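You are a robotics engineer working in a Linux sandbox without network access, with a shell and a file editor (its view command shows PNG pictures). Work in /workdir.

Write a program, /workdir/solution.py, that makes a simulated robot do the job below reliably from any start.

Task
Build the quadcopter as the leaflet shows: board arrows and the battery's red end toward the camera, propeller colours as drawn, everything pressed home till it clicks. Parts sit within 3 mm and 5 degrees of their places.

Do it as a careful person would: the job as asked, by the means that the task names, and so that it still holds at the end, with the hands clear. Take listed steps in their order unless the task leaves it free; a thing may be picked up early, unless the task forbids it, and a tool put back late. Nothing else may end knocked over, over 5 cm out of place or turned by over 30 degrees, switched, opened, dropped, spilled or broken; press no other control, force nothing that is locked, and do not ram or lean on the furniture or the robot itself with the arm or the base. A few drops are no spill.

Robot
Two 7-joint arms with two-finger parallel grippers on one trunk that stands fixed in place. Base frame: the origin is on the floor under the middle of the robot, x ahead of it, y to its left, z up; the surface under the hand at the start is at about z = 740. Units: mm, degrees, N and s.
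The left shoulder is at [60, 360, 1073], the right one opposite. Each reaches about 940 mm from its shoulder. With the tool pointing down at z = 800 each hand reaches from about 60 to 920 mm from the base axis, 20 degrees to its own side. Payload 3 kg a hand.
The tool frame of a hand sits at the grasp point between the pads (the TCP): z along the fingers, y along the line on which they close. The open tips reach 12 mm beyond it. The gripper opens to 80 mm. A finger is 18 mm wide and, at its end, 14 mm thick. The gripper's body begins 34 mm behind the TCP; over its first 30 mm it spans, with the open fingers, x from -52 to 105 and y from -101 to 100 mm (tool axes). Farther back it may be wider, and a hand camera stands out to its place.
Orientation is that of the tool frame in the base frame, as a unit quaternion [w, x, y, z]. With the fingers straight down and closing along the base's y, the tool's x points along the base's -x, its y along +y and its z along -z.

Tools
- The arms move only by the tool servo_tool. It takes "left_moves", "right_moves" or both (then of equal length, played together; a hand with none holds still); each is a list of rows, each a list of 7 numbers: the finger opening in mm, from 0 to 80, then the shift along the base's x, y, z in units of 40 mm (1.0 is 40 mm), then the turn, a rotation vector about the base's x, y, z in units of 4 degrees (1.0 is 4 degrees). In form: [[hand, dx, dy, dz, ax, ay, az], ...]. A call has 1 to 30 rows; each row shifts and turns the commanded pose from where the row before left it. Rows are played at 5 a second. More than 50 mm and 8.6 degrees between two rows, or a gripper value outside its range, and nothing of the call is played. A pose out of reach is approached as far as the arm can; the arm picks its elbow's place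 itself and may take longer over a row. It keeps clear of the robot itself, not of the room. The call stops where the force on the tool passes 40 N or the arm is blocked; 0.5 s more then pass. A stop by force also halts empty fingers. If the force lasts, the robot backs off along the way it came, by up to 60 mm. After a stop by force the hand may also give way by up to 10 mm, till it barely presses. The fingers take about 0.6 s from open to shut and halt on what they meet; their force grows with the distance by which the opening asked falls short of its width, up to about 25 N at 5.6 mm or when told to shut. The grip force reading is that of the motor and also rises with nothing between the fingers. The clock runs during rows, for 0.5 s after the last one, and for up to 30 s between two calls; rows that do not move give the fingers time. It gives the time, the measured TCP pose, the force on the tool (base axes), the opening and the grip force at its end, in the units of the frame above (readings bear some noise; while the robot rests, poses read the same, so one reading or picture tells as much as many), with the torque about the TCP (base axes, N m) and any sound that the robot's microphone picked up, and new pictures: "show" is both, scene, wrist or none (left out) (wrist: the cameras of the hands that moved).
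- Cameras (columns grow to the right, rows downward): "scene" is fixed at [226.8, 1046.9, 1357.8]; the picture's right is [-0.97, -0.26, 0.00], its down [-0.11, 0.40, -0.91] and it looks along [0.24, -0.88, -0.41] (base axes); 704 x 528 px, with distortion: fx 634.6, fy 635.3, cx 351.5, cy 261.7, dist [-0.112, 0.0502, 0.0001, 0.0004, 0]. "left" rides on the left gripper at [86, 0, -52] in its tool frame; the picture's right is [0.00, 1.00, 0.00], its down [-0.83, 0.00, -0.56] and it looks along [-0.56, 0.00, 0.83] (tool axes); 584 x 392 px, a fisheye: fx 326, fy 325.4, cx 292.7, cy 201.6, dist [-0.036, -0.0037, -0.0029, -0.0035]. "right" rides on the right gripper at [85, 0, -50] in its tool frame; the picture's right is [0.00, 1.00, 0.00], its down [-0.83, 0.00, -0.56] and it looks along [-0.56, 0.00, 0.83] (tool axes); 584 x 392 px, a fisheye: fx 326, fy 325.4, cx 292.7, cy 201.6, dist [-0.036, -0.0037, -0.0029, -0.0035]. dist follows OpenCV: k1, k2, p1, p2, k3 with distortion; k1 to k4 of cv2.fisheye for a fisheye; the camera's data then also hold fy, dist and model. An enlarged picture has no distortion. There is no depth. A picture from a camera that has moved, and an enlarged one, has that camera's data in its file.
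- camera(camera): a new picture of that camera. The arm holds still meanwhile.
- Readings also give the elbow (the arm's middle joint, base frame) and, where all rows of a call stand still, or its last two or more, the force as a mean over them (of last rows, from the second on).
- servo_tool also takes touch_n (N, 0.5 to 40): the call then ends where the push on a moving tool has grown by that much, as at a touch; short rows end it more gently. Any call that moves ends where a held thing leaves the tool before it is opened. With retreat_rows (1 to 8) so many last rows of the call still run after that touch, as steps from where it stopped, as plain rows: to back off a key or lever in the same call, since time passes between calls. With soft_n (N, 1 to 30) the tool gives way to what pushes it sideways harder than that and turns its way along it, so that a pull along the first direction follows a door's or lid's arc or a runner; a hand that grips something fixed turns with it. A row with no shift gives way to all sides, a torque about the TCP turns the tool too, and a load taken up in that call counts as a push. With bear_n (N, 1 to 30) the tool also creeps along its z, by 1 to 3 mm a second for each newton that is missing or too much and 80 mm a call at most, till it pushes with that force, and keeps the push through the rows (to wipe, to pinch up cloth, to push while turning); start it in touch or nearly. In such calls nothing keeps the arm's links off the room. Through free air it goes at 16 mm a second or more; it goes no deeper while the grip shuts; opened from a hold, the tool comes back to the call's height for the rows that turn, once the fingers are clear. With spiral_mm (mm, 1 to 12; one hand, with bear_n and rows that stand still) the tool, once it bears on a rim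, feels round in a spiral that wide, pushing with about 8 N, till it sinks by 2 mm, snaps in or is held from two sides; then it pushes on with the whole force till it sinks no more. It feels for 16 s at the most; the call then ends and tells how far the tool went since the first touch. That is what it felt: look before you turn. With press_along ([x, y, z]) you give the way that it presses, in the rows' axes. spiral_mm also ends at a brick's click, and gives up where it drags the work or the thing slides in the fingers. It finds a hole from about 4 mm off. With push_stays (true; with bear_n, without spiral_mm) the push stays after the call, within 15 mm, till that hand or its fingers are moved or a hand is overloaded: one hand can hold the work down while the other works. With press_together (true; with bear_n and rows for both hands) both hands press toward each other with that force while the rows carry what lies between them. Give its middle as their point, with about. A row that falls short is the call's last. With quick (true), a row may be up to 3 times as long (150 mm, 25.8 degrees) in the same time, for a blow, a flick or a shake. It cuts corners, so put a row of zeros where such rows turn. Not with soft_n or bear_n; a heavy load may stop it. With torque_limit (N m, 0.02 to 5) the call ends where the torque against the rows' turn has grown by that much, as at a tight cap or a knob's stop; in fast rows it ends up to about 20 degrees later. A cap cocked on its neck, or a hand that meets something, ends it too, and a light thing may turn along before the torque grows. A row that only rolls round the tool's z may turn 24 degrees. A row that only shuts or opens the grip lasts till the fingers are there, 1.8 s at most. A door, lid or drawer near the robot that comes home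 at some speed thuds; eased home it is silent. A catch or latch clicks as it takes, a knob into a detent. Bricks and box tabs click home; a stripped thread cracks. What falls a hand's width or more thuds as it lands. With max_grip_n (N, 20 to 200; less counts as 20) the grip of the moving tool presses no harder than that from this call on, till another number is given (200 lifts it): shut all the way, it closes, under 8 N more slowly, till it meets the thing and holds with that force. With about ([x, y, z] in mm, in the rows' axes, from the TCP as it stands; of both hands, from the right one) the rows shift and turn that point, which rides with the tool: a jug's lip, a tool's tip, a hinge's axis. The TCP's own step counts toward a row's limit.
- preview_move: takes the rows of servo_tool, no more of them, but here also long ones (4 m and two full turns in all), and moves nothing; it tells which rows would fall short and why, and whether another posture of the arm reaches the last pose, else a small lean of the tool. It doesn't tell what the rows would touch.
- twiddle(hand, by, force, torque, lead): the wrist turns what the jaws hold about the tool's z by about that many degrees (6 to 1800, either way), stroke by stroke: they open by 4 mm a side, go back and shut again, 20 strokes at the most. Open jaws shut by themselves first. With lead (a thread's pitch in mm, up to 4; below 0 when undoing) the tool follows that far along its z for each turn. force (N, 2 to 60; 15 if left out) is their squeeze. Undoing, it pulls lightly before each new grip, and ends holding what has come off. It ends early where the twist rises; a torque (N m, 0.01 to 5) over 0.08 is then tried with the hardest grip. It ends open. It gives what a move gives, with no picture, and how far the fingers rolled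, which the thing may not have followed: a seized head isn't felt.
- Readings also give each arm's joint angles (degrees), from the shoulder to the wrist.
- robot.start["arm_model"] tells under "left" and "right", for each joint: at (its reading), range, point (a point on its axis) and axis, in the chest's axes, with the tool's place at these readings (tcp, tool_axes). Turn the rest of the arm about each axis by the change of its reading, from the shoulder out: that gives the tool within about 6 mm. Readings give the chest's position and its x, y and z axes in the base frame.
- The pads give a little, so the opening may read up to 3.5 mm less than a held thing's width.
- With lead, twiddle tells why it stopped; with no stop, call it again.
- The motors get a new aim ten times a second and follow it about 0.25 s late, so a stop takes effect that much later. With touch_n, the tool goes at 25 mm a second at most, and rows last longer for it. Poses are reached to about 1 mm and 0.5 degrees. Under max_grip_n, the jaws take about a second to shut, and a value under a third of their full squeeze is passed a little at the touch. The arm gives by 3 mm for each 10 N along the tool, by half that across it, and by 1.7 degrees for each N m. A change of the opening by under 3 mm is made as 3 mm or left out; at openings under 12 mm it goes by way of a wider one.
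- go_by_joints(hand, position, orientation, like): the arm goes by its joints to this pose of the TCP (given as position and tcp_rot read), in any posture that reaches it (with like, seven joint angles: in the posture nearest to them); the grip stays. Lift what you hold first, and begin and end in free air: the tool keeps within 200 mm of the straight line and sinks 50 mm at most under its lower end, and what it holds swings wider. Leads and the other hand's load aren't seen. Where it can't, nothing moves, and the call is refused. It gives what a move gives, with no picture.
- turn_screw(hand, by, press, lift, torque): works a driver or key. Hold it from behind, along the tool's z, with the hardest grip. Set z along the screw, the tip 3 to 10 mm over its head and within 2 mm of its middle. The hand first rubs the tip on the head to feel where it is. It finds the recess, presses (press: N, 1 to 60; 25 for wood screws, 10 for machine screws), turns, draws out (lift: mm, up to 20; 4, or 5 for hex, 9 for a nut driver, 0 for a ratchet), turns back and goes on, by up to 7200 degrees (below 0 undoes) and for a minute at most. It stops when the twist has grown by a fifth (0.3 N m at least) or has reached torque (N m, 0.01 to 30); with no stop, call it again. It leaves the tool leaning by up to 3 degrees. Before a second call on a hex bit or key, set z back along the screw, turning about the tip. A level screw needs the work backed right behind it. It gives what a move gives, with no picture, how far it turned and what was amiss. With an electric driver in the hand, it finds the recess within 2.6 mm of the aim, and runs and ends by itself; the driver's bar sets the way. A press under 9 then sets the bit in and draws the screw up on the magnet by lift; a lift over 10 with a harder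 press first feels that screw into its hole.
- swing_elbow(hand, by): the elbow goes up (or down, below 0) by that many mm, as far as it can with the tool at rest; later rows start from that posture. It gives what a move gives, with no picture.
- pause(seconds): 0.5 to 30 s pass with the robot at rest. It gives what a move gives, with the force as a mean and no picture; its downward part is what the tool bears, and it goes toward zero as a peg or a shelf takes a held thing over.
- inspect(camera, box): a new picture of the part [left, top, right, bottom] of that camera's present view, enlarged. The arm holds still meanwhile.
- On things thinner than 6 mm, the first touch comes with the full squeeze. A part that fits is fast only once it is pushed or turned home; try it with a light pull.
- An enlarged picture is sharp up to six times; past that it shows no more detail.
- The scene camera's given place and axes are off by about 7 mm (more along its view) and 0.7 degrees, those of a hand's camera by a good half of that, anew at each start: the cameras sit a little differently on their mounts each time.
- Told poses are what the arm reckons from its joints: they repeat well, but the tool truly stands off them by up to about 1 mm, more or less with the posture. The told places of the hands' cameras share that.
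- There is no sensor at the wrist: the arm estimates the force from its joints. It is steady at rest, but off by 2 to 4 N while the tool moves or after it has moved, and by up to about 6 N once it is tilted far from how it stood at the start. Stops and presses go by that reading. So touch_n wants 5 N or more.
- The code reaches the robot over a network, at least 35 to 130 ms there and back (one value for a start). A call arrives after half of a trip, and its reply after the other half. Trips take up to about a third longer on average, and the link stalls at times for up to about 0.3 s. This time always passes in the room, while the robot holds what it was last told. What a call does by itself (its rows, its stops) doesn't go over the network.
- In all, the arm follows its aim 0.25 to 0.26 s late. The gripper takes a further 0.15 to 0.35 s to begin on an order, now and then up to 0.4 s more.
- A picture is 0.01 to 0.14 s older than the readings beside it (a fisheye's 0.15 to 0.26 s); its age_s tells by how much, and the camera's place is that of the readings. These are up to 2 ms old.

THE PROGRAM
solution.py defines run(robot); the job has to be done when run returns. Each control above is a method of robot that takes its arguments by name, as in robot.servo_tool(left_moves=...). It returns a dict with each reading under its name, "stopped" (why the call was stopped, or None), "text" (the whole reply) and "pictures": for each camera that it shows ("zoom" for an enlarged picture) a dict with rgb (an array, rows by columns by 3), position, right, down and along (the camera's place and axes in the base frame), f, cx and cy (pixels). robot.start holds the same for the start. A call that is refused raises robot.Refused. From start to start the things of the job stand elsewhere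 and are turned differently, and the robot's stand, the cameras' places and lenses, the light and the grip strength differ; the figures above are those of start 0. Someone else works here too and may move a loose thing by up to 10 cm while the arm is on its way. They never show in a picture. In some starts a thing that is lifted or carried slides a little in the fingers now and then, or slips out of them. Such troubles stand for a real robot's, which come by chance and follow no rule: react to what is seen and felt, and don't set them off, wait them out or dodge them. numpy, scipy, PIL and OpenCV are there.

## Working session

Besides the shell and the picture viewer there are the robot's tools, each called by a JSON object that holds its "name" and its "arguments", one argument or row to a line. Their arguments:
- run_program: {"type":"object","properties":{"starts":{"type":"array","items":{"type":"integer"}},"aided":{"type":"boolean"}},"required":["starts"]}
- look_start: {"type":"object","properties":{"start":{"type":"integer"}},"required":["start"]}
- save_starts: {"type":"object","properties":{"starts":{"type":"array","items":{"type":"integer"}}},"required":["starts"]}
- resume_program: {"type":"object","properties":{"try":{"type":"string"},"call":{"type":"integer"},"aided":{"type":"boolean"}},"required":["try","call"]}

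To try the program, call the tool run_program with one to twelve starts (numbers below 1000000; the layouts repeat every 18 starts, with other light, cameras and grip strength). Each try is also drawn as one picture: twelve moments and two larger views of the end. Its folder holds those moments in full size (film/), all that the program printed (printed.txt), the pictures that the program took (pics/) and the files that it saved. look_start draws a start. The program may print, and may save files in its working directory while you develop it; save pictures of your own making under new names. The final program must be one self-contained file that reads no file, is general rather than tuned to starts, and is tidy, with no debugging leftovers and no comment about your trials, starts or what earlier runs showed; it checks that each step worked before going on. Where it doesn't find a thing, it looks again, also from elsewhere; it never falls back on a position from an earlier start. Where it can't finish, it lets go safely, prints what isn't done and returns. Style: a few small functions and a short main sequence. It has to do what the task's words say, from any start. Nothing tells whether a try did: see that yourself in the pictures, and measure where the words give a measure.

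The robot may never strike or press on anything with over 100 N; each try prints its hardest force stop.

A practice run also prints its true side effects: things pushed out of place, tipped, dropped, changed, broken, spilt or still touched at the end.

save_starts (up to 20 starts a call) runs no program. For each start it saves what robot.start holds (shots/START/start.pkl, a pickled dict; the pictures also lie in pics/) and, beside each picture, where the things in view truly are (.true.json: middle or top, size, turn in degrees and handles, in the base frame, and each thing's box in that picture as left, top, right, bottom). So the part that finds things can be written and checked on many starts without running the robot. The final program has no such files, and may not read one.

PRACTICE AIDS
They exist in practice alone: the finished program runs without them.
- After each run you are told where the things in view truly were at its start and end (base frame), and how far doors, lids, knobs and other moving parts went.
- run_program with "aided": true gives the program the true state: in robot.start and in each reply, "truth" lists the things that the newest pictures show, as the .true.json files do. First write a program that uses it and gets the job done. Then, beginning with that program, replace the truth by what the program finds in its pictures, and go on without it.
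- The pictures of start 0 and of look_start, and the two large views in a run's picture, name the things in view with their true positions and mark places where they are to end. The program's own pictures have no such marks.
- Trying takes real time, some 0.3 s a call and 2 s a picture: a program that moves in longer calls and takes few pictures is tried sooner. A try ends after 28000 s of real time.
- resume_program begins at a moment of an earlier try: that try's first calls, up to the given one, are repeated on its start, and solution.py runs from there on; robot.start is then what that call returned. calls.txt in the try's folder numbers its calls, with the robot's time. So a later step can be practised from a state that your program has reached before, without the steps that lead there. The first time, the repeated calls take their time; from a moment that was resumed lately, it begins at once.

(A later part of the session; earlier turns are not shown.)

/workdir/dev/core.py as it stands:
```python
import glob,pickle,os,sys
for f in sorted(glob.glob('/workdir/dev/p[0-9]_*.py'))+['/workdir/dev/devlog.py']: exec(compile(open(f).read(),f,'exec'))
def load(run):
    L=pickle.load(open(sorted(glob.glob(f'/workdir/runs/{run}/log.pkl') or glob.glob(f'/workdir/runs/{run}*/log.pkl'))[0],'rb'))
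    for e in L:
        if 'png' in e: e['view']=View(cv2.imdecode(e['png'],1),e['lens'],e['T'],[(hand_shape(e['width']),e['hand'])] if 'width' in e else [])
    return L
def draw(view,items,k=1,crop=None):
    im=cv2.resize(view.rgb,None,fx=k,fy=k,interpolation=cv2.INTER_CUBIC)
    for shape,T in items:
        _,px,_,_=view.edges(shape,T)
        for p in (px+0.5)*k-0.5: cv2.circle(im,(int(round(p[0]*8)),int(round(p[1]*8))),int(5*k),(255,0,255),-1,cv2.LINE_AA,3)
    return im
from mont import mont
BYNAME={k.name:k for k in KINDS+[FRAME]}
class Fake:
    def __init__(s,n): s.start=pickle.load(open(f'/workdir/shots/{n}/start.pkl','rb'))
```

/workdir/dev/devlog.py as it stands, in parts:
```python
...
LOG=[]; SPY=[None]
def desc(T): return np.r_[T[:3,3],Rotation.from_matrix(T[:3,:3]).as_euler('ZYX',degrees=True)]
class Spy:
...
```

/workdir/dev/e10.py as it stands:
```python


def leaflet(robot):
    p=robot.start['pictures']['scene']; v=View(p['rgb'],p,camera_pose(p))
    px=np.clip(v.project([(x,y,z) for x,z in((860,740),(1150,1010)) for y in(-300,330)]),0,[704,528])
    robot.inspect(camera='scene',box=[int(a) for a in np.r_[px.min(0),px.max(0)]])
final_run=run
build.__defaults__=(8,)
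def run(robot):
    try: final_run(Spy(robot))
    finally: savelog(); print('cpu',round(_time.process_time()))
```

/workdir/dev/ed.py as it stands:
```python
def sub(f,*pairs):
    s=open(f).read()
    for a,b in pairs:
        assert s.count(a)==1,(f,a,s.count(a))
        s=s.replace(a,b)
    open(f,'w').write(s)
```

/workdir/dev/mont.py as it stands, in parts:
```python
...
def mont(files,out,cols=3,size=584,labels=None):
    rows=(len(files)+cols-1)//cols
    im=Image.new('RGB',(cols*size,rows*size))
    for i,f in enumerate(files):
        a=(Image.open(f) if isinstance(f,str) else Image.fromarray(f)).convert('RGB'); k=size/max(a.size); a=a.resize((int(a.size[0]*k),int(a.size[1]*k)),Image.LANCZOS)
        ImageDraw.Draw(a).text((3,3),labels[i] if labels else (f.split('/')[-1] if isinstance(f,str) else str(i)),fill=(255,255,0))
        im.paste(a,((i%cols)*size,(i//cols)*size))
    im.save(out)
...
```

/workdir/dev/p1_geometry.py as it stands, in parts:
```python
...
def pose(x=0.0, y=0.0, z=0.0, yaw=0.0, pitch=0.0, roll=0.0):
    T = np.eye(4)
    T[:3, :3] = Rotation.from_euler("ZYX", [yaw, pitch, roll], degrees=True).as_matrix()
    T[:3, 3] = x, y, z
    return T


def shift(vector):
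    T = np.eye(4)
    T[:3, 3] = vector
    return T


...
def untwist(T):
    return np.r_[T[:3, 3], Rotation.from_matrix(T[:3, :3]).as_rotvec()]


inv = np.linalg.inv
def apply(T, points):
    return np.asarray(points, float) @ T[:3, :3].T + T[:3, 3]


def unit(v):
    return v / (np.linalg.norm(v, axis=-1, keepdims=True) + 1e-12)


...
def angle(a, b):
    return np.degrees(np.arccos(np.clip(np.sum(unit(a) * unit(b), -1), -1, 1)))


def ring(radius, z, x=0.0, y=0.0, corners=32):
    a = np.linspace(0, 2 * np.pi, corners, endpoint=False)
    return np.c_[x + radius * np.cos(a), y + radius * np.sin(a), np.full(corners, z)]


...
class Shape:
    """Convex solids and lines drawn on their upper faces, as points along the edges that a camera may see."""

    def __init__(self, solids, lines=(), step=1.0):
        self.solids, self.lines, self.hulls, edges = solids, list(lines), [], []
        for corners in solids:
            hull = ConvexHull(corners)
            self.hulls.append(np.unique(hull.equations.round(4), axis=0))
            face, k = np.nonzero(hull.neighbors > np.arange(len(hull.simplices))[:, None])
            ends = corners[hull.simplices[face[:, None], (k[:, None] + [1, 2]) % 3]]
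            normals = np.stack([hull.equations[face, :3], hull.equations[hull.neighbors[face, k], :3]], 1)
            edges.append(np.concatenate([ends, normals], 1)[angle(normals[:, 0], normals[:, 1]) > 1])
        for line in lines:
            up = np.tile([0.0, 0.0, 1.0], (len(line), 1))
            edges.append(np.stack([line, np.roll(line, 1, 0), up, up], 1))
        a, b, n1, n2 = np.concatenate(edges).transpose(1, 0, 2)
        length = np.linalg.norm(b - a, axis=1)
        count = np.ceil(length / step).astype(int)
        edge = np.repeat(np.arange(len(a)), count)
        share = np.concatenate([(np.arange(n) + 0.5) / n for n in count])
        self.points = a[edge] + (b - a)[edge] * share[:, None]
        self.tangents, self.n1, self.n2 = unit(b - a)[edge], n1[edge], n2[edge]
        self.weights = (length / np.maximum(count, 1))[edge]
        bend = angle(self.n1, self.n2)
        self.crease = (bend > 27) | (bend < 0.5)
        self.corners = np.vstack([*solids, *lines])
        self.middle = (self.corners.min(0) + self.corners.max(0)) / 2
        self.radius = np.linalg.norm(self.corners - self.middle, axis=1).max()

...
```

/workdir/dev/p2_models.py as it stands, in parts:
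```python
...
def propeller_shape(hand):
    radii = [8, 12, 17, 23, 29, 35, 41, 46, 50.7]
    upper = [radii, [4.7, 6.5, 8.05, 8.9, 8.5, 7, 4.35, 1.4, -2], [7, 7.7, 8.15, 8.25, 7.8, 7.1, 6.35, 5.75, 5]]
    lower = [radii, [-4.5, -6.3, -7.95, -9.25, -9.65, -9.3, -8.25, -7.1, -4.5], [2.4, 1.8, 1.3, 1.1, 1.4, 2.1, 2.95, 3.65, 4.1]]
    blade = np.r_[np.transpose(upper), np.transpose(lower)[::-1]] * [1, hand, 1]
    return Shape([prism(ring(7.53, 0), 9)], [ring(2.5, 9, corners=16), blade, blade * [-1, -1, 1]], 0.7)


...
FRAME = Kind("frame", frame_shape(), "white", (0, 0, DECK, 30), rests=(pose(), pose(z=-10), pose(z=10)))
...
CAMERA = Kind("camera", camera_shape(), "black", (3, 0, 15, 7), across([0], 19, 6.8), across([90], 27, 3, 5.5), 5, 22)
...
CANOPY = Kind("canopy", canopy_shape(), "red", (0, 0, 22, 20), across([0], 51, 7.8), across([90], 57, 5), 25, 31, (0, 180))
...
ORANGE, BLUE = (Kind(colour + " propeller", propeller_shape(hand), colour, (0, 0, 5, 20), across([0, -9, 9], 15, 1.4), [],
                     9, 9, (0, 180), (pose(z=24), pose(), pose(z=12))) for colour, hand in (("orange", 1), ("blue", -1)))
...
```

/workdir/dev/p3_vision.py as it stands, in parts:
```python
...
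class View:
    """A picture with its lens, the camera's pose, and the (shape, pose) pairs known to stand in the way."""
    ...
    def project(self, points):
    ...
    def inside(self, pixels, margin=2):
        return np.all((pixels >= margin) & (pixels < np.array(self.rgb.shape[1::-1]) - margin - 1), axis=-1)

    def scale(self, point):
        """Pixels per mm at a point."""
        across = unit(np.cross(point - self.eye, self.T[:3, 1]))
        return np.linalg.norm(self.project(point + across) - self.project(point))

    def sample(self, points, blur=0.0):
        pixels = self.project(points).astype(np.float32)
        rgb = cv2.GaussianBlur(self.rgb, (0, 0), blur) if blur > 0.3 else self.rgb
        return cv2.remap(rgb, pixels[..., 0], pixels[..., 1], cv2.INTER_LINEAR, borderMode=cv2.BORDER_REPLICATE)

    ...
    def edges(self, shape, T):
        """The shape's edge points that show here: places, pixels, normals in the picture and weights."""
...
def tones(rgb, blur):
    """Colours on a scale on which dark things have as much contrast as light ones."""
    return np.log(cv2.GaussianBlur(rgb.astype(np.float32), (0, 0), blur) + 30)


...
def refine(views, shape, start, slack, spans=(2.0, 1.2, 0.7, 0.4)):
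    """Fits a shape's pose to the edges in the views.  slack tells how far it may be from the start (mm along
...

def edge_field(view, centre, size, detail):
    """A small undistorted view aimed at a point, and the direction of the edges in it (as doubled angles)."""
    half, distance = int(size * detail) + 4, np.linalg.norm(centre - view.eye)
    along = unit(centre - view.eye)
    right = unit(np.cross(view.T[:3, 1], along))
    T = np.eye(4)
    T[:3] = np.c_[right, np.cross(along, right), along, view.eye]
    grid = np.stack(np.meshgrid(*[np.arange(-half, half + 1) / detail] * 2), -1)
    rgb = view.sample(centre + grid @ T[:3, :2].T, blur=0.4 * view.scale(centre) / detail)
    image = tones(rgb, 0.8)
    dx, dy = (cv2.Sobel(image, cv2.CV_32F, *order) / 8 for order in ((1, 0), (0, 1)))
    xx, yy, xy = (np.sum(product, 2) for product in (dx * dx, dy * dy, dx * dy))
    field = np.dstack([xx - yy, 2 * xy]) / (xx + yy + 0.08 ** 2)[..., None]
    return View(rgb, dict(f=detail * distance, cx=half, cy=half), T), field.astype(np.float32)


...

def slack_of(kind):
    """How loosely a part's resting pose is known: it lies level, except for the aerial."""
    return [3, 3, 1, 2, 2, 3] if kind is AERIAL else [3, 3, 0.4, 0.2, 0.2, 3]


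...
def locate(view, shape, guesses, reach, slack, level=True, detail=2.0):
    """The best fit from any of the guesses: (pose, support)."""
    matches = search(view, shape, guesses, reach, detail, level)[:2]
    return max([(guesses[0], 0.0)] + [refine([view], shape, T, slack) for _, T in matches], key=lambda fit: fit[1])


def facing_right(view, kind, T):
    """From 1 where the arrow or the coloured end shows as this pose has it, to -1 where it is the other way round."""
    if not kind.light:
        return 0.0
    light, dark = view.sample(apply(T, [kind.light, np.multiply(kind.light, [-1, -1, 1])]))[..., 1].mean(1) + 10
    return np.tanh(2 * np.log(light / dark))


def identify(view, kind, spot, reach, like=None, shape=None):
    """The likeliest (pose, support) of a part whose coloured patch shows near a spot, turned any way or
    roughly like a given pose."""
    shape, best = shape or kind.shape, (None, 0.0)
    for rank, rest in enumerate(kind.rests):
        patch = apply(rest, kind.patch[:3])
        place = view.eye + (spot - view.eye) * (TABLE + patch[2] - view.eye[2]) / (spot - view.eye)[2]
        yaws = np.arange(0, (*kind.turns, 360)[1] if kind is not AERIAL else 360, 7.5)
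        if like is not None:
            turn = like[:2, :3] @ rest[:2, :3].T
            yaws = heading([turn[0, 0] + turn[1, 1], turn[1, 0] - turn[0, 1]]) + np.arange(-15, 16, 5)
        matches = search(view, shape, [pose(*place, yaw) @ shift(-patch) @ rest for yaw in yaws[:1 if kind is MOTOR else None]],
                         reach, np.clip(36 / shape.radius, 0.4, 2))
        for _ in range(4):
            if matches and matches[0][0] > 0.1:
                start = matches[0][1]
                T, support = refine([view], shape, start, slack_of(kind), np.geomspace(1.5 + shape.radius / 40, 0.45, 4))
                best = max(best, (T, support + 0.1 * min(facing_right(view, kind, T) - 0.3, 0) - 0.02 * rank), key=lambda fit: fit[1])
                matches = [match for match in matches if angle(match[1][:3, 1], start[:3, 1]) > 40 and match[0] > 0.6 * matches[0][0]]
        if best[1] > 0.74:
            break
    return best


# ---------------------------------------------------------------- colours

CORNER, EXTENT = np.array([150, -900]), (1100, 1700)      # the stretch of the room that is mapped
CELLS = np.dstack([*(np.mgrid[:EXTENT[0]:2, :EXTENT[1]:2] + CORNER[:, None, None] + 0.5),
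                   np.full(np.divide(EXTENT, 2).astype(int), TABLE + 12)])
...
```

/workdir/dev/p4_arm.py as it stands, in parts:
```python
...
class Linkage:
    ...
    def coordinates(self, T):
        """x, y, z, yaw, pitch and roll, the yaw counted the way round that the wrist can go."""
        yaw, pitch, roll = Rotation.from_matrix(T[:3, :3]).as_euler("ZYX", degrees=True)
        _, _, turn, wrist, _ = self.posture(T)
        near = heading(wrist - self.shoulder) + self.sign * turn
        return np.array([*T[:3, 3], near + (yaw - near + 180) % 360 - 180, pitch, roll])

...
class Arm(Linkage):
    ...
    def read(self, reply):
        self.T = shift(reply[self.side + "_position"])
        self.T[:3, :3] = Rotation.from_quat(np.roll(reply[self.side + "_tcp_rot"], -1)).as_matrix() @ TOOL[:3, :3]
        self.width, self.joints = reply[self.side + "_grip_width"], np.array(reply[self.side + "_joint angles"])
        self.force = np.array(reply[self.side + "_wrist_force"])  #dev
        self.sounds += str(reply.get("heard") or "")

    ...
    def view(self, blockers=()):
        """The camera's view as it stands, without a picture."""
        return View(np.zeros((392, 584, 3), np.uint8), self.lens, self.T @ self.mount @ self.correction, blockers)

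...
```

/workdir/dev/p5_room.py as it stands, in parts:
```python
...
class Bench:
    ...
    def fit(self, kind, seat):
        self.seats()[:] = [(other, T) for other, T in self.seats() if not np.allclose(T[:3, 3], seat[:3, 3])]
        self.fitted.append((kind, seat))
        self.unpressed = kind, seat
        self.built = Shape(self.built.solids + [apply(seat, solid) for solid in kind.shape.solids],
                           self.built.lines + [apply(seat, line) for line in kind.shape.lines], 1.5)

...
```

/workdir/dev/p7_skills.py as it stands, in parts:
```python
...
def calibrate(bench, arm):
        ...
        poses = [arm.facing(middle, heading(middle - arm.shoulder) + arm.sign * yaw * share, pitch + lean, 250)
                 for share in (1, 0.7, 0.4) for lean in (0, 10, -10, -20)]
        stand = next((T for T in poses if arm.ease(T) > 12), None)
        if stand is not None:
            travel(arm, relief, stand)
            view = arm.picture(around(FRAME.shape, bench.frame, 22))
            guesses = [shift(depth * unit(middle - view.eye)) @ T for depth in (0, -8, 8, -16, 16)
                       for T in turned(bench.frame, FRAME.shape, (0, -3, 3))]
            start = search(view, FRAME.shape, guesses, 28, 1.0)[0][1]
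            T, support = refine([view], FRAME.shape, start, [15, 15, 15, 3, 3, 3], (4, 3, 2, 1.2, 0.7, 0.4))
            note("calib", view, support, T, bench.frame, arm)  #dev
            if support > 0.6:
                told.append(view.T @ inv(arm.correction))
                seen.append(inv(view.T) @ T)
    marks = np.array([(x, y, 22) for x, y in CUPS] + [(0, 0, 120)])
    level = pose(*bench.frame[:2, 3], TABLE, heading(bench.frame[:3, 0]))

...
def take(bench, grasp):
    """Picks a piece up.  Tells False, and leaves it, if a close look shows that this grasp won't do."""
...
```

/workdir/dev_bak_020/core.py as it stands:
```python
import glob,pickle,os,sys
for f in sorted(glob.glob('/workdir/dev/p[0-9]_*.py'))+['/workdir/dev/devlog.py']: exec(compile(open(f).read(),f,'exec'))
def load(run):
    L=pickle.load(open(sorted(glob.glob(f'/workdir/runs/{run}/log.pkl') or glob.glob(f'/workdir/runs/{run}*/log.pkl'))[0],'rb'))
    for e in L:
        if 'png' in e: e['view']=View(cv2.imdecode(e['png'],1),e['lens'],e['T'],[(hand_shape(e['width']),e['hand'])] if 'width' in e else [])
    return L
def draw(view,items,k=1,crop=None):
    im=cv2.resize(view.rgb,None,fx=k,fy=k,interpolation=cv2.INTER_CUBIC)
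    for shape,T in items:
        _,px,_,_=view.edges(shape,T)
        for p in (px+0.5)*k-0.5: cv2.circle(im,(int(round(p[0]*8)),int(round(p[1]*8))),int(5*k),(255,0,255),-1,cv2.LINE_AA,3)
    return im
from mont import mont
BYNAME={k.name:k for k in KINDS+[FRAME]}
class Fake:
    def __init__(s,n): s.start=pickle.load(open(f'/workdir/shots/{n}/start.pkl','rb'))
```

View /workdir/pics/v.png

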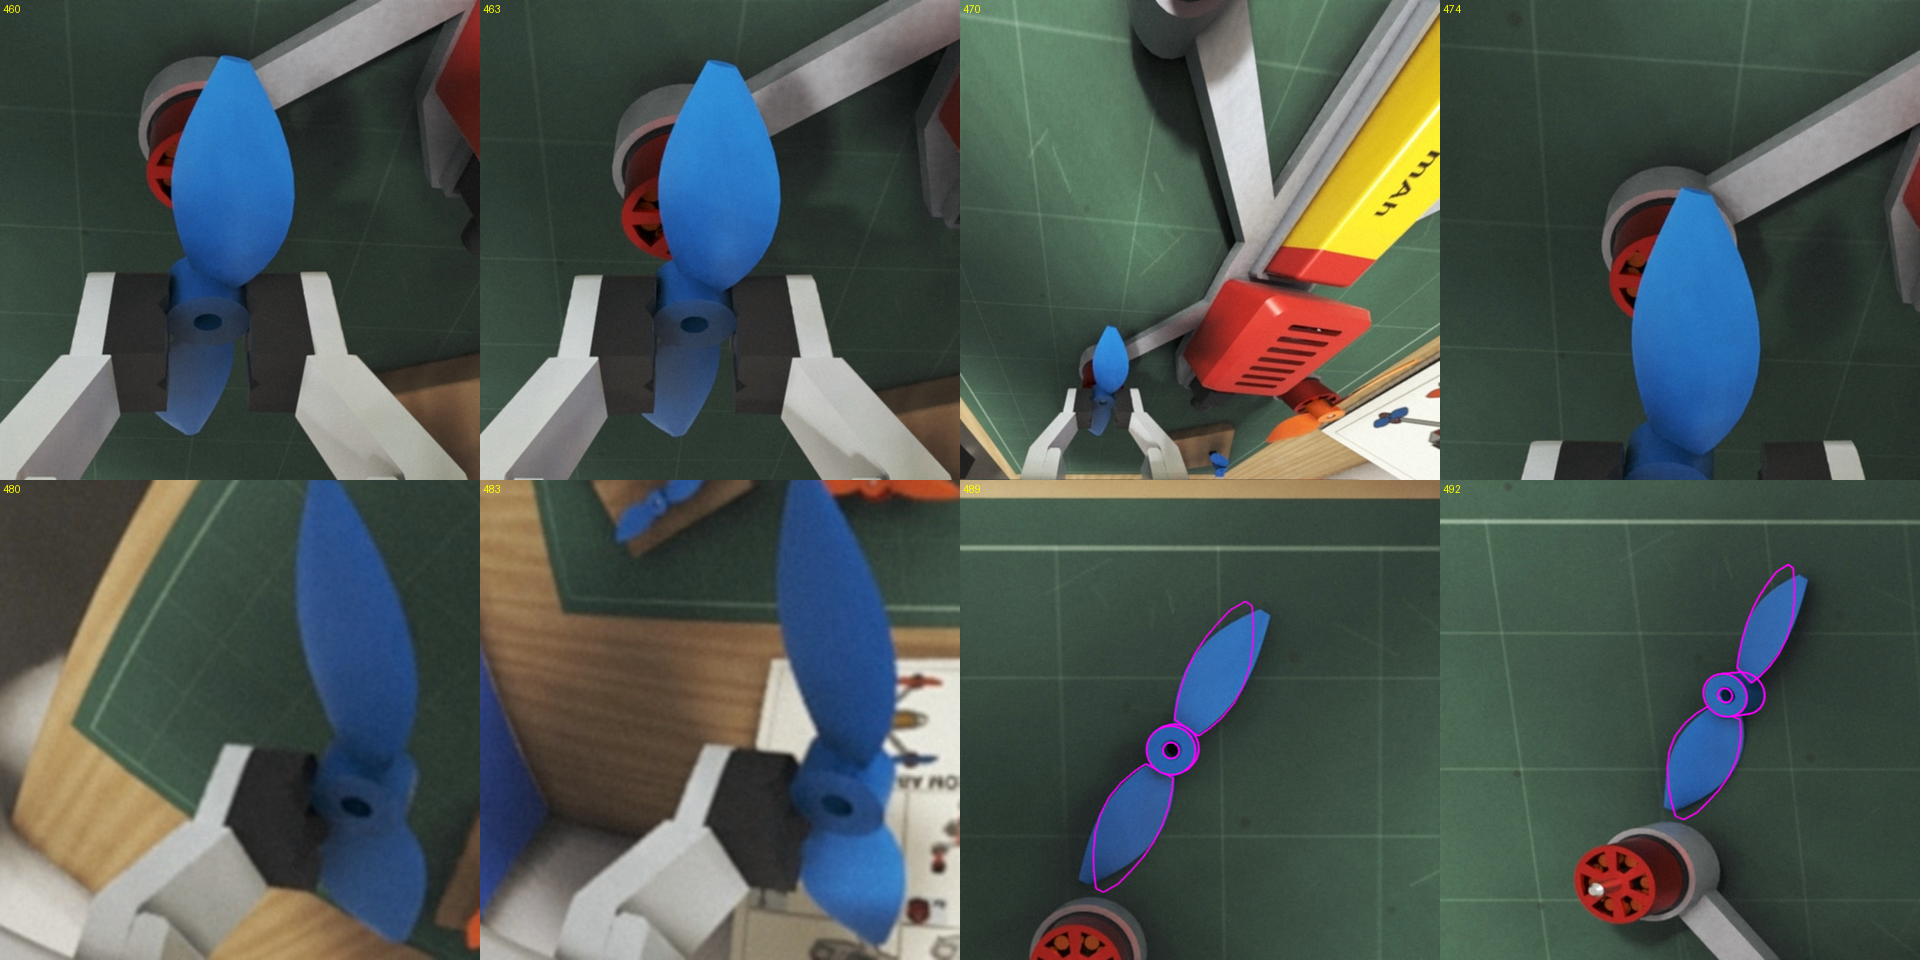

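```bash
cd /workdir/dev; rm -rf /workdir/dev_bak_020; mkdir -p /workdir/dev_bak_024; cp p[0-9]_*.py devlog.py e10.py /workdir/dev_bak_024/; python3 - <<'E'
from ed import sub
s=open('p3_vision.py').read()
a=s.index('def edge_field('); b=s.index('def slack_of(')
s=s[:a]+'''def facing_axes(view, point):
    """Right, down and ahead for the camera turned toward a point."""
    along = unit(point - view.eye)
    right = unit(np.cross(view.T[:3, 1], along))
    return np.c_[right, np.cross(along, right), along]


def matcher(view, shape, centre, size, shifts, detail):
    """A function that tells for a pose near the centre how well the shape's edges match the picture after each
    of the shifts.  It works on a small undistorted view that holds the edges' directions as doubled angles."""
    T = shift(view.eye)
    T[:3, :3] = facing_axes(view, centre)
    aimed = View(None, dict(f=detail * np.linalg.norm(centre - view.eye), cx=0, cy=0), T)
    moves = np.round(aimed.project(centre + shifts)).astype(int)
    half, margin = int(size * detail) + 4, np.abs(moves).max()
    grid = np.stack(np.meshgrid(*[np.arange(-half - margin, half + margin + 1) / detail] * 2), -1)
    image = tones(view.sample(centre + grid @ T[:3, :2].T, blur=0.4 * view.scale(centre) / detail), 0.8)
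    dx, dy = (cv2.Sobel(image, cv2.CV_32F, *order) / 8 for order in ((1, 0), (0, 1)))
    xx, yy, xy = (np.sum(product, 2) for product in (dx * dx, dy * dy, dx * dy))
    field = np.float32(np.dstack([xx - yy, 2 * xy]) / (xx + yy + 0.08 ** 2)[..., None])
    index, turn = (moves + margin) @ [1, 2 * margin + 1], np.arctan2(*(T[:3, 0] @ view.T[:3, :2])[::-1])

    def match(guess):
        points, _, normals, weights = view.edges(shape, guess)
        cells = np.clip(np.round(aimed.project(points)).astype(int) + half, 0, 2 * half)
        doubled = 2 * (np.arctan2(normals[:, 1], normals[:, 0]) - turn)
        template = np.zeros((2 * half + 1, 2 * half + 1, 2), np.float32)
        np.add.at(template, (cells[:, 1], cells[:, 0]), weights[:, None] * np.c_[np.cos(doubled), np.sin(doubled)])
        return cv2.matchTemplate(field, template / np.float32(weights.sum() + 10), cv2.TM_CCORR).take(index)

    return match


def search(views, shape, guesses, reach, detail=2.0, level=True, depth=0):
    """Slides each guessed pose to where its edges match the pictures best: by up to reach mm (level, or else across
    the first view's line of sight) and by up to depth along that line.  Gives (score, pose) pairs, the best first."""
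    centres = np.array([apply(T, shape.middle) for T in guesses])
    centre, found = centres.mean(0), []
    axes, steps = facing_axes(views[0], centre), np.arange(-reach, reach + 0.1, 1 / detail)
    shifts = np.stack(np.meshgrid(steps, steps, np.arange(-depth, depth + 0.1, 1.5 / detail)), -1).reshape(-1, 3) @ axes.T
    shifts -= level * np.outer(shifts[:, 2] / axes[2, 2], axes[:, 2])
    size = 1.15 * shape.radius + np.linalg.norm(centres - centre, axis=1).max()
    matchers = [matcher(view, shape, centre, size, shifts, detail) for view in views]
    for T in guesses:
        scores = sum(match(T) for match in matchers) / len(views)
        found.append((scores.max(), shift(shifts[scores.argmax()]) @ T))
    return sorted(found, key=lambda match: -match[0])


'''+s[b:]
s=s.replace('matches = search(view, shape, guesses, reach, detail, level)[:2]','matches = search([view], shape, guesses, reach, detail, level)[:2]')
s=s.replace('matches = search(view, shape, [pose(*place','matches = search([view], shape, [pose(*place')
open('p3_vision.py','w').write(s)
sub('p7_skills.py',('search(view, FRAME.shape','search([view], FRAME.shape'))
sub('p1_geometry.py',('Rotation.from_euler("ZYX", [yaw, pitch, roll], degrees=True)','Rotation.from_euler("ZXY", [yaw, roll, pitch], degrees=True)'))
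sub('p4_arm.py',('yaw, pitch, roll = Rotation.from_matrix(T[:3, :3]).as_euler("ZYX", degrees=True)','yaw, roll, pitch = Rotation.from_matrix(T[:3, :3]).as_euler("ZXY", degrees=True)'))
sub('devlog.py',("Rotation.from_matrix(T[:3,:3]).as_euler('ZYX',degrees=True)]","Rotation.from_matrix(T[:3,:3]).as_euler('ZXY',degrees=True)[[0,2,1]]]"))
E
cat > t2.py <<'E'
# regression of identify on logged spots
from core import *
import time,collections
S=collections.defaultdict(list); t=time.process_time(); n=0
for run in ['024_start23','024_start27','020_start3']:
    for e in load(run):
        if e['tag'].startswith('spot') and e['support']>0.66 and e['n']<160:
            k=BYNAME[e['tag'][5:]]; T,s=identify(e['view'],k,e['spot'],1.3*k.patch[3]+6+20*(k is FRAME)); n+=1
            d=np.linalg.norm(apply(T,k.shape.middle)-apply(e['fit'],k.shape.middle))
            if d>0.5 or abs(s-e['support'])>0.03: print(run,e['n'],k.name,round(s,2),round(e['support'],2),round(d,1))
print(n,time.process_time()-t)
for f in sorted(glob.glob('/workdir/runs/0[12]*/log.pkl')):
    for e in pickle.load(open(f,'rb')):
        if 'tag' in e and e['tag'].split()[0] in('spot','piece') and e.get('support',0)>0.6: S[e['tag']].append(e['support'])
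for k in sorted(S): print(k,len(S[k]),np.percentile(S[k],[0,10,50,90]))
E
python3 t2.py
```

```text
48 17.149569191
piece aerial 28 [0.74 0.77 0.8  0.86]
piece battery 22 [0.93 0.98 0.99 0.99]
piece blue propeller 19 [0.81 0.82 0.85 0.87]
piece camera 19 [0.75 0.87 0.9  0.93]
piece canopy 14 [0.89 0.89 0.91 0.95]
piece green board 20 [0.79 0.83 0.92 0.96]
piece motor 50 [0.62 0.83 0.88 0.91]
piece orange propeller 17 [0.81 0.82 0.84 0.87]
piece purple board 18 [0.91 0.95 0.96 0.97]
spot aerial 32 [0.67 0.76 0.8  0.82]
spot battery 29 [0.82 0.92 0.97 0.99]
spot blue propeller 53 [0.8  0.82 0.84 0.86]
spot camera 26 [0.6  0.67 0.76 0.86]
spot canopy 33 [0.6  0.61 0.82 0.9 ]
spot frame 17 [0.61 0.63 0.68 0.76]
spot green board 22 [0.78 0.82 0.88 0.91]
spot motor 95 [0.61 0.72 0.78 0.84]
spot orange propeller 41 [0.76 0.79 0.81 0.85]
spot purple board 19 [0.84 0.88 0.91 0.94]
```

```bash
cd /workdir/dev; python3 - <<'E'
from ed import sub
sub('p3_vision.py',('''

# ---------------------------------------------------------------- colours
''','''

def attitudes(kind, step):
    """Poses that cover all the ways in which a part may be turned about its middle."""
    period = (*kind.turns, 360)[1]
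    for pitch in range(0, 181, step):
        spins = np.linspace(0, period, max(1, round(period * np.sin(np.radians(pitch)) / step)), endpoint=False)
        for yaw, spin in itertools.product(range(0, 360, step), spins):
            yield pose(yaw=yaw, pitch=pitch) @ pose(yaw=spin) @ shift(-kind.shape.middle)


def recognise(views, kind, spot):
    """The likeliest (pose, support) of a part that may lie any way up and on top of something, near the first
    view's line of sight to a spot."""
    shape, fits = kind.shape, []
    size, ray = shape.radius, spot - views[0].eye
    spot = spot + ray * 10 / ray[2]
    matches = search(views[:1], shape, [shift(spot) @ T for T in attitudes(kind, 15)], kind.patch[3] + 8, 18 / size, False)
    matches = search(views, shape, [T for _, T in matches[:200]], size / 8, 18 / size, False, 30)
    while matches and len(fits) < 10:
        start = matches[0][1]
        fits.append(refine(views, shape, start, [5, 5, 5, 10, 10, 10], np.geomspace(1.5 + size / 12, 0.45, 6)))
        matches = [match for match in matches if np.linalg.norm(untwist(inv(start) @ match[1])[3:]) > 0.4]
    if DEBUG: print([(round(s, 2), desc(T)[3:].round().tolist()) for T, s in fits])  #dev
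    return max(fits, key=lambda fit: fit[1] + 0.1 * facing_right(views[0], kind, fit[0]))


# ---------------------------------------------------------------- colours
'''))
sub('devlog.py',('LOG=[];','DEBUG=False; LOG=[];'))
E
cat > t3.py <<'E'
import core
from core import *
import time
core.DEBUG=True
ims=[];lab=[]
for run,kind,near,lo,hi in [('024_start18',CANOPY,(637,-78),205,270),('024_start24',BLUE,(396,-34),487,548),('024_start27',CAMERA,None,236,272)]:
    L=[e for e in load(run) if lo<=e['n']<=hi and e['tag'].split(' ',1)[-1]==kind.name and e['tag'][:4] in('spot','piec')]
    if near is None: near=L[-1]['fit'][:2,3]
    P=np.r_[near,755]
    L=[e for e in L if e['view'].inside(e['view'].project(P),60)]
    print(run,[(e['n'],desc(e['T'])[:3].round().tolist()) for e in L])
    first=[e for e in L if 'spot' in e and np.hypot(*(e['spot'][:2]-near))<30][0]
    oth=sorted(L,key=lambda e:-angle(e['view'].eye-P,first['view'].eye-P))
    es=[first]+[e for e in oth if e is not first][:2]
    t=time.process_time(); T,s=recognise([e['view'] for e in es],kind,first['spot']); print(desc(T),s,time.process_time()-t)
    for e in es: ims.append(draw(e['view'],[(kind.shape,T)])); lab.append(f"{run} {e['n']} {s:.2f}")
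mont(ims,'/workdir/pics/v.png',3,450,lab)
E
python3 t3.py
```

```text
024_start18 [(210, [507.0, -133.0, 1008.0]), (214, [536.0, 26.0, 1156.0]), (218, [384.0, 26.0, 1171.0]), (221, [383.0, 278.0, 1172.0]), (224, [536.0, 277.0, 1155.0]), (229, [539.0, -55.0, 1153.0]), (233, [386.0, -55.0, 1168.0]), (239, [539.0, -306.0, 1153.0]), (243, [466.0, 97.0, 1156.0]), (247, [321.0, 98.0, 1171.0]), (252, [466.0, 347.0, 1155.0]), (256, [469.0, -125.0, 1153.0]), (260, [323.0, -125.0, 1168.0]), (266, [469.0, -375.0, 1153.0])]
[(np.float64(0.65), [-108.0, 180.0, 7.0]), (np.float64(0.65), [72.0, -180.0, -7.0]), (np.float64(0.38), [-21.0, 179.0, 1.0]), (np.float64(0.65), [-108.0, 180.0, 7.0]), (np.float64(0.4), [-109.0, 138.0, 10.0]), (np.float64(0.43), [159.0, 180.0, 1.0]), (np.float64(0.43), [-109.0, -127.0, 8.0]), (np.float64(0.65), [-108.0, 180.0, 7.0]), (np.float64(0.37), [-7.0, 57.0, 19.0]), (np.float64(0.44), [72.0, 153.0, -6.0])]
[ 636.44  -78.31  784.5    71.56 -179.83   -7.27] 0.6516114927778636 8.37592429
024_start24 [(489, [361.0, 22.0, 1169.0]), (492, [360.0, 273.0, 1169.0]), (496, [514.0, 274.0, 1155.0]), (502, [361.0, -58.0, 1170.0]), (510, [361.0, -309.0, 1170.0]), (513, [515.0, -309.0, 1156.0]), (524, [443.0, 94.0, 1155.0]), (528, [324.0, 92.0, 1170.0]), (531, [323.0, 343.0, 1170.0]), (534, [443.0, 343.0, 1155.0]), (538, [444.0, -128.0, 1155.0]), (541, [324.0, -128.0, 1170.0]), (544, [324.0, -378.0, 1170.0]), (547, [444.0, -377.0, 1156.0])]
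[(np.float64(0.37), [111.0, 29.0, 48.0]), (np.float64(0.39), [147.0, -9.0, 16.0]), (np.float64(0.41), [-33.0, 9.0, -12.0]), (np.float64(0.4), [148.0, -2.0, -1.0]), (np.float64(0.34), [-58.0, 40.0, 55.0]), (np.float64(0.31), [131.0, 9.0, 57.0]), (np.float64(0.41), [-37.0, 2.0, 34.0]), (np.float64(0.37), [-34.0, 21.0, 1.0]), (np.float64(0.41), [-37.0, 2.0, 33.0]), (np.float64(0.35), [-31.0, -8.0, -2.0])]
[398.45 -32.82 736.59 -37.05   1.65  32.66] 0.4144534813304335 6.445348571
024_start27 [(269, [460.0, -52.0, 1159.0]), (271, [618.0, -309.0, 860.0])]
[(np.float64(0.69), [-168.0, 179.0, -1.0]), (np.float64(0.55), [-130.0, 152.0, 75.0]), (np.float64(0.54), [-77.0, 89.0, 8.0]), (np.float64(0.57), [-163.0, -179.0, -14.0]), (np.float64(0.44), [119.0, 164.0, -26.0]), (np.float64(0.5), [136.0, 126.0, -83.0]), (np.float64(0.51), [-72.0, 97.0, 26.0]), (np.float64(0.46), [171.0, 167.0, 4.0]), (np.float64(0.64), [11.0, 23.0, -1.0]), (np.float64(0.5), [103.0, 90.0, -8.0])]
[ 707.33 -291.54  763.57 -168.2   179.35   -1.43] 0.6936437365244322 12.221980316
```

View /workdir/pics/v.png

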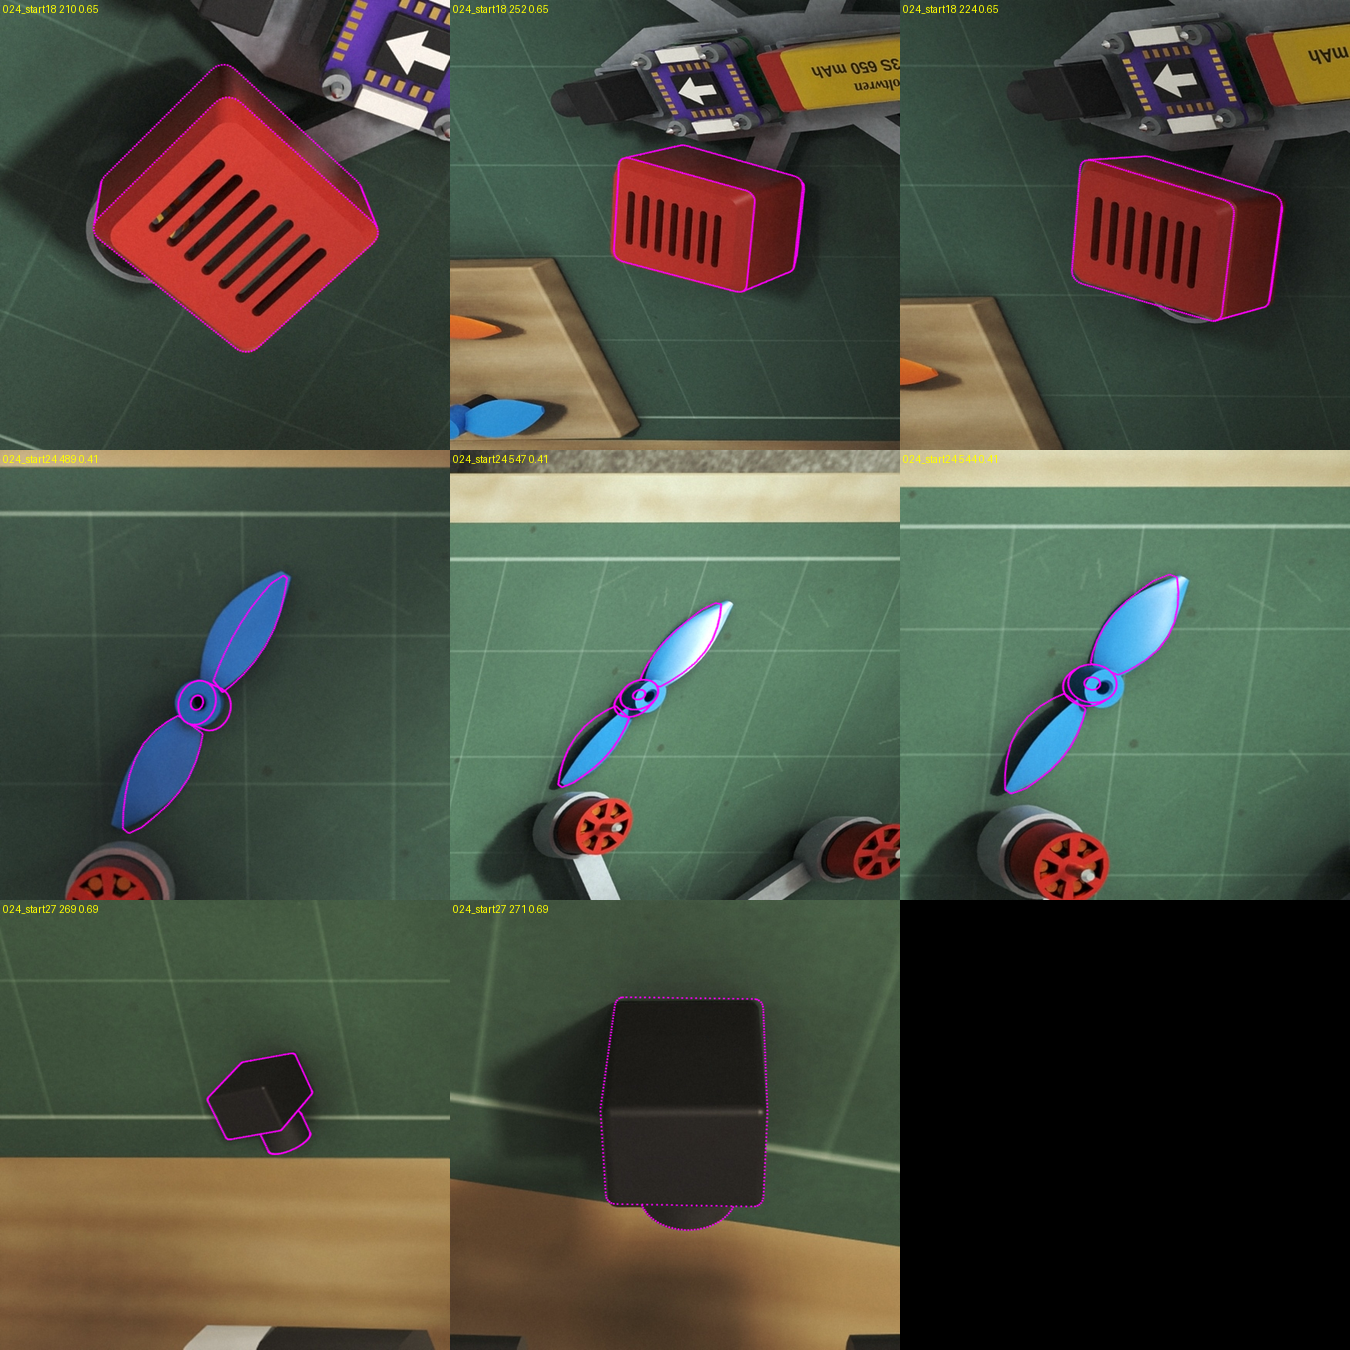

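```bash
cd /workdir/dev; python3 - <<'E'
from ed import sub
sub('p1_geometry.py',
('"""Convex solids and lines drawn on their upper faces, as points along the edges that a camera may see."""','"""Convex solids and closed lines, as points along the edges that a camera may see."""'),
('''        for line in lines:
            up = np.tile([0.0, 0.0, 1.0], (len(line), 1))
            edges.append(np.stack([line, np.roll(line, 1, 0), up, up], 1))
''','''        for line in lines:
            up = np.tile([0.0, 0.0, 1.0], (len(line), 1))
            edges.append(np.stack([line, np.roll(line, 1, 0), up, -up], 1))
'''),
('''        bend = angle(self.n1, self.n2)
        self.crease = (bend > 27) | (bend < 0.5)
''','''        self.crease = angle(self.n1, self.n2) > 27
'''))
sub('p2_models.py',
('[ring(2.5, 9, corners=16), blade,','[ring(2.5, 0, corners=16), ring(2.5, 9, corners=16), blade,'))
sub('p3_vision.py',
('template / np.float32(weights.sum() + 10), cv2.TM_CCORR).take(index)','template, cv2.TM_CCORR).take(index) / (6 * shape.radius)'),
('''    while matches and len(fits) < 10:
        start = matches[0][1]
        fits.append(refine(views, shape, start, [5, 5, 5, 10, 10, 10], np.geomspace(1.5 + size / 12, 0.45, 6)))
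        matches = [match for match in matches if np.linalg.norm(untwist(inv(start) @ match[1])[3:]) > 0.4]
    if DEBUG: print([(round(s, 2), desc(T)[3:].round().tolist()) for T, s in fits])  #dev
    return max(fits, key=lambda fit: fit[1] + 0.1 * facing_right(views[0], kind, fit[0]))
''','''    while matches and len(fits) < 10:
        start = matches[0][1]
        T = refine(views, shape, start, [5, 5, 5, 10, 10, 10], np.geomspace(1.5 + size / 12, 0.6, 5))[0]
        support = np.mean([refine([view], shape, T, [0.5] * 6, (0.8, 0.45))[1] for view in views])
        length = sum(view.edges(shape, T)[3].sum() for view in views)
        fits.append(((support - 0.4 + 0.1 * facing_right(views[0], kind, T)) * length, T, support))
        matches = [match for match in matches if np.linalg.norm(untwist(inv(start) @ match[1])[3:]) > 0.4]
    if DEBUG: print('; '.join(f'{m:.0f} {s:.2f} {desc(T)[3:].round()}' for m, T, s in fits))  #dev
    return max(fits, key=lambda fit: fit[0])[1:]
'''))
E
python3 t3.py | grep -v "^024"; python3 t2.py | head -12
```

```text
87 0.46 [149. -54.  18.]; 209 0.53 [-100.   48.   17.]; 274 0.58 [-18.  58.   0.]; 132 0.46 [161.   7.  -1.]; 266 0.51 [-111.   -5.    8.]; 50 0.44 [152. 117.  18.]; 46 0.42 [-16.   1.  -0.]; 240 0.51 [-113.  -62.   16.]; 949 0.80 [71.  1. -8.]; -61 0.37 [ -15. -101.   15.]
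[639.   -77.65 760.5   71.29   1.44  -7.81] 0.7984232753846295 10.119834569
386 0.87 [ 149. -180.   -1.]; 388 0.87 [-31. 180.   1.]; 381 0.86 [-31. 180.   1.]; -1 0.40 [150. 176.  33.]; -34 0.35 [117.  27.  51.]; 12 0.41 [147.  -9.  16.]; 53 0.46 [-32.   2.   1.]; -55 0.33 [ 146. -171.   68.]; 51 0.46 [148.  -2.  -1.]; -37 0.36 [ -34. -170.   46.]
[396.42 -36.2  749.62 -30.59 179.78   0.7 ] 0.870967252135722 7.346581118
98 0.86 [-168.  179.   -1.]; 35 0.55 [-129.  151.   75.]; 18 0.47 [-76. -90.   8.]; 37 0.57 [-163. -179.  -14.]; 23 0.50 [135. 126. -83.]; 28 0.51 [-35. -82. -51.]; 30 0.53 [ 63.  46. -85.]; 9 0.44 [119. 164. -25.]; 27 0.54 [-77.  89.   7.]; 43 0.59 [14.  4.  2.]
[ 707.33 -291.53  763.51 -168.1   179.45   -1.31] 0.8579386014266668 12.261366890000001
48 17.306543858
piece aerial 28 [0.74 0.77 0.8  0.86]
piece battery 22 [0.93 0.98 0.99 0.99]
piece blue propeller 19 [0.81 0.82 0.85 0.87]
piece camera 19 [0.75 0.87 0.9  0.93]
piece canopy 14 [0.89 0.89 0.91 0.95]
piece green board 20 [0.79 0.83 0.92 0.96]
piece motor 50 [0.62 0.83 0.88 0.91]
piece orange propeller 17 [0.81 0.82 0.84 0.87]
piece purple board 18 [0.91 0.95 0.96 0.97]
spot aerial 32 [0.67 0.76 0.8  0.82]
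spot battery 29 [0.82 0.92 0.97 0.99]
```

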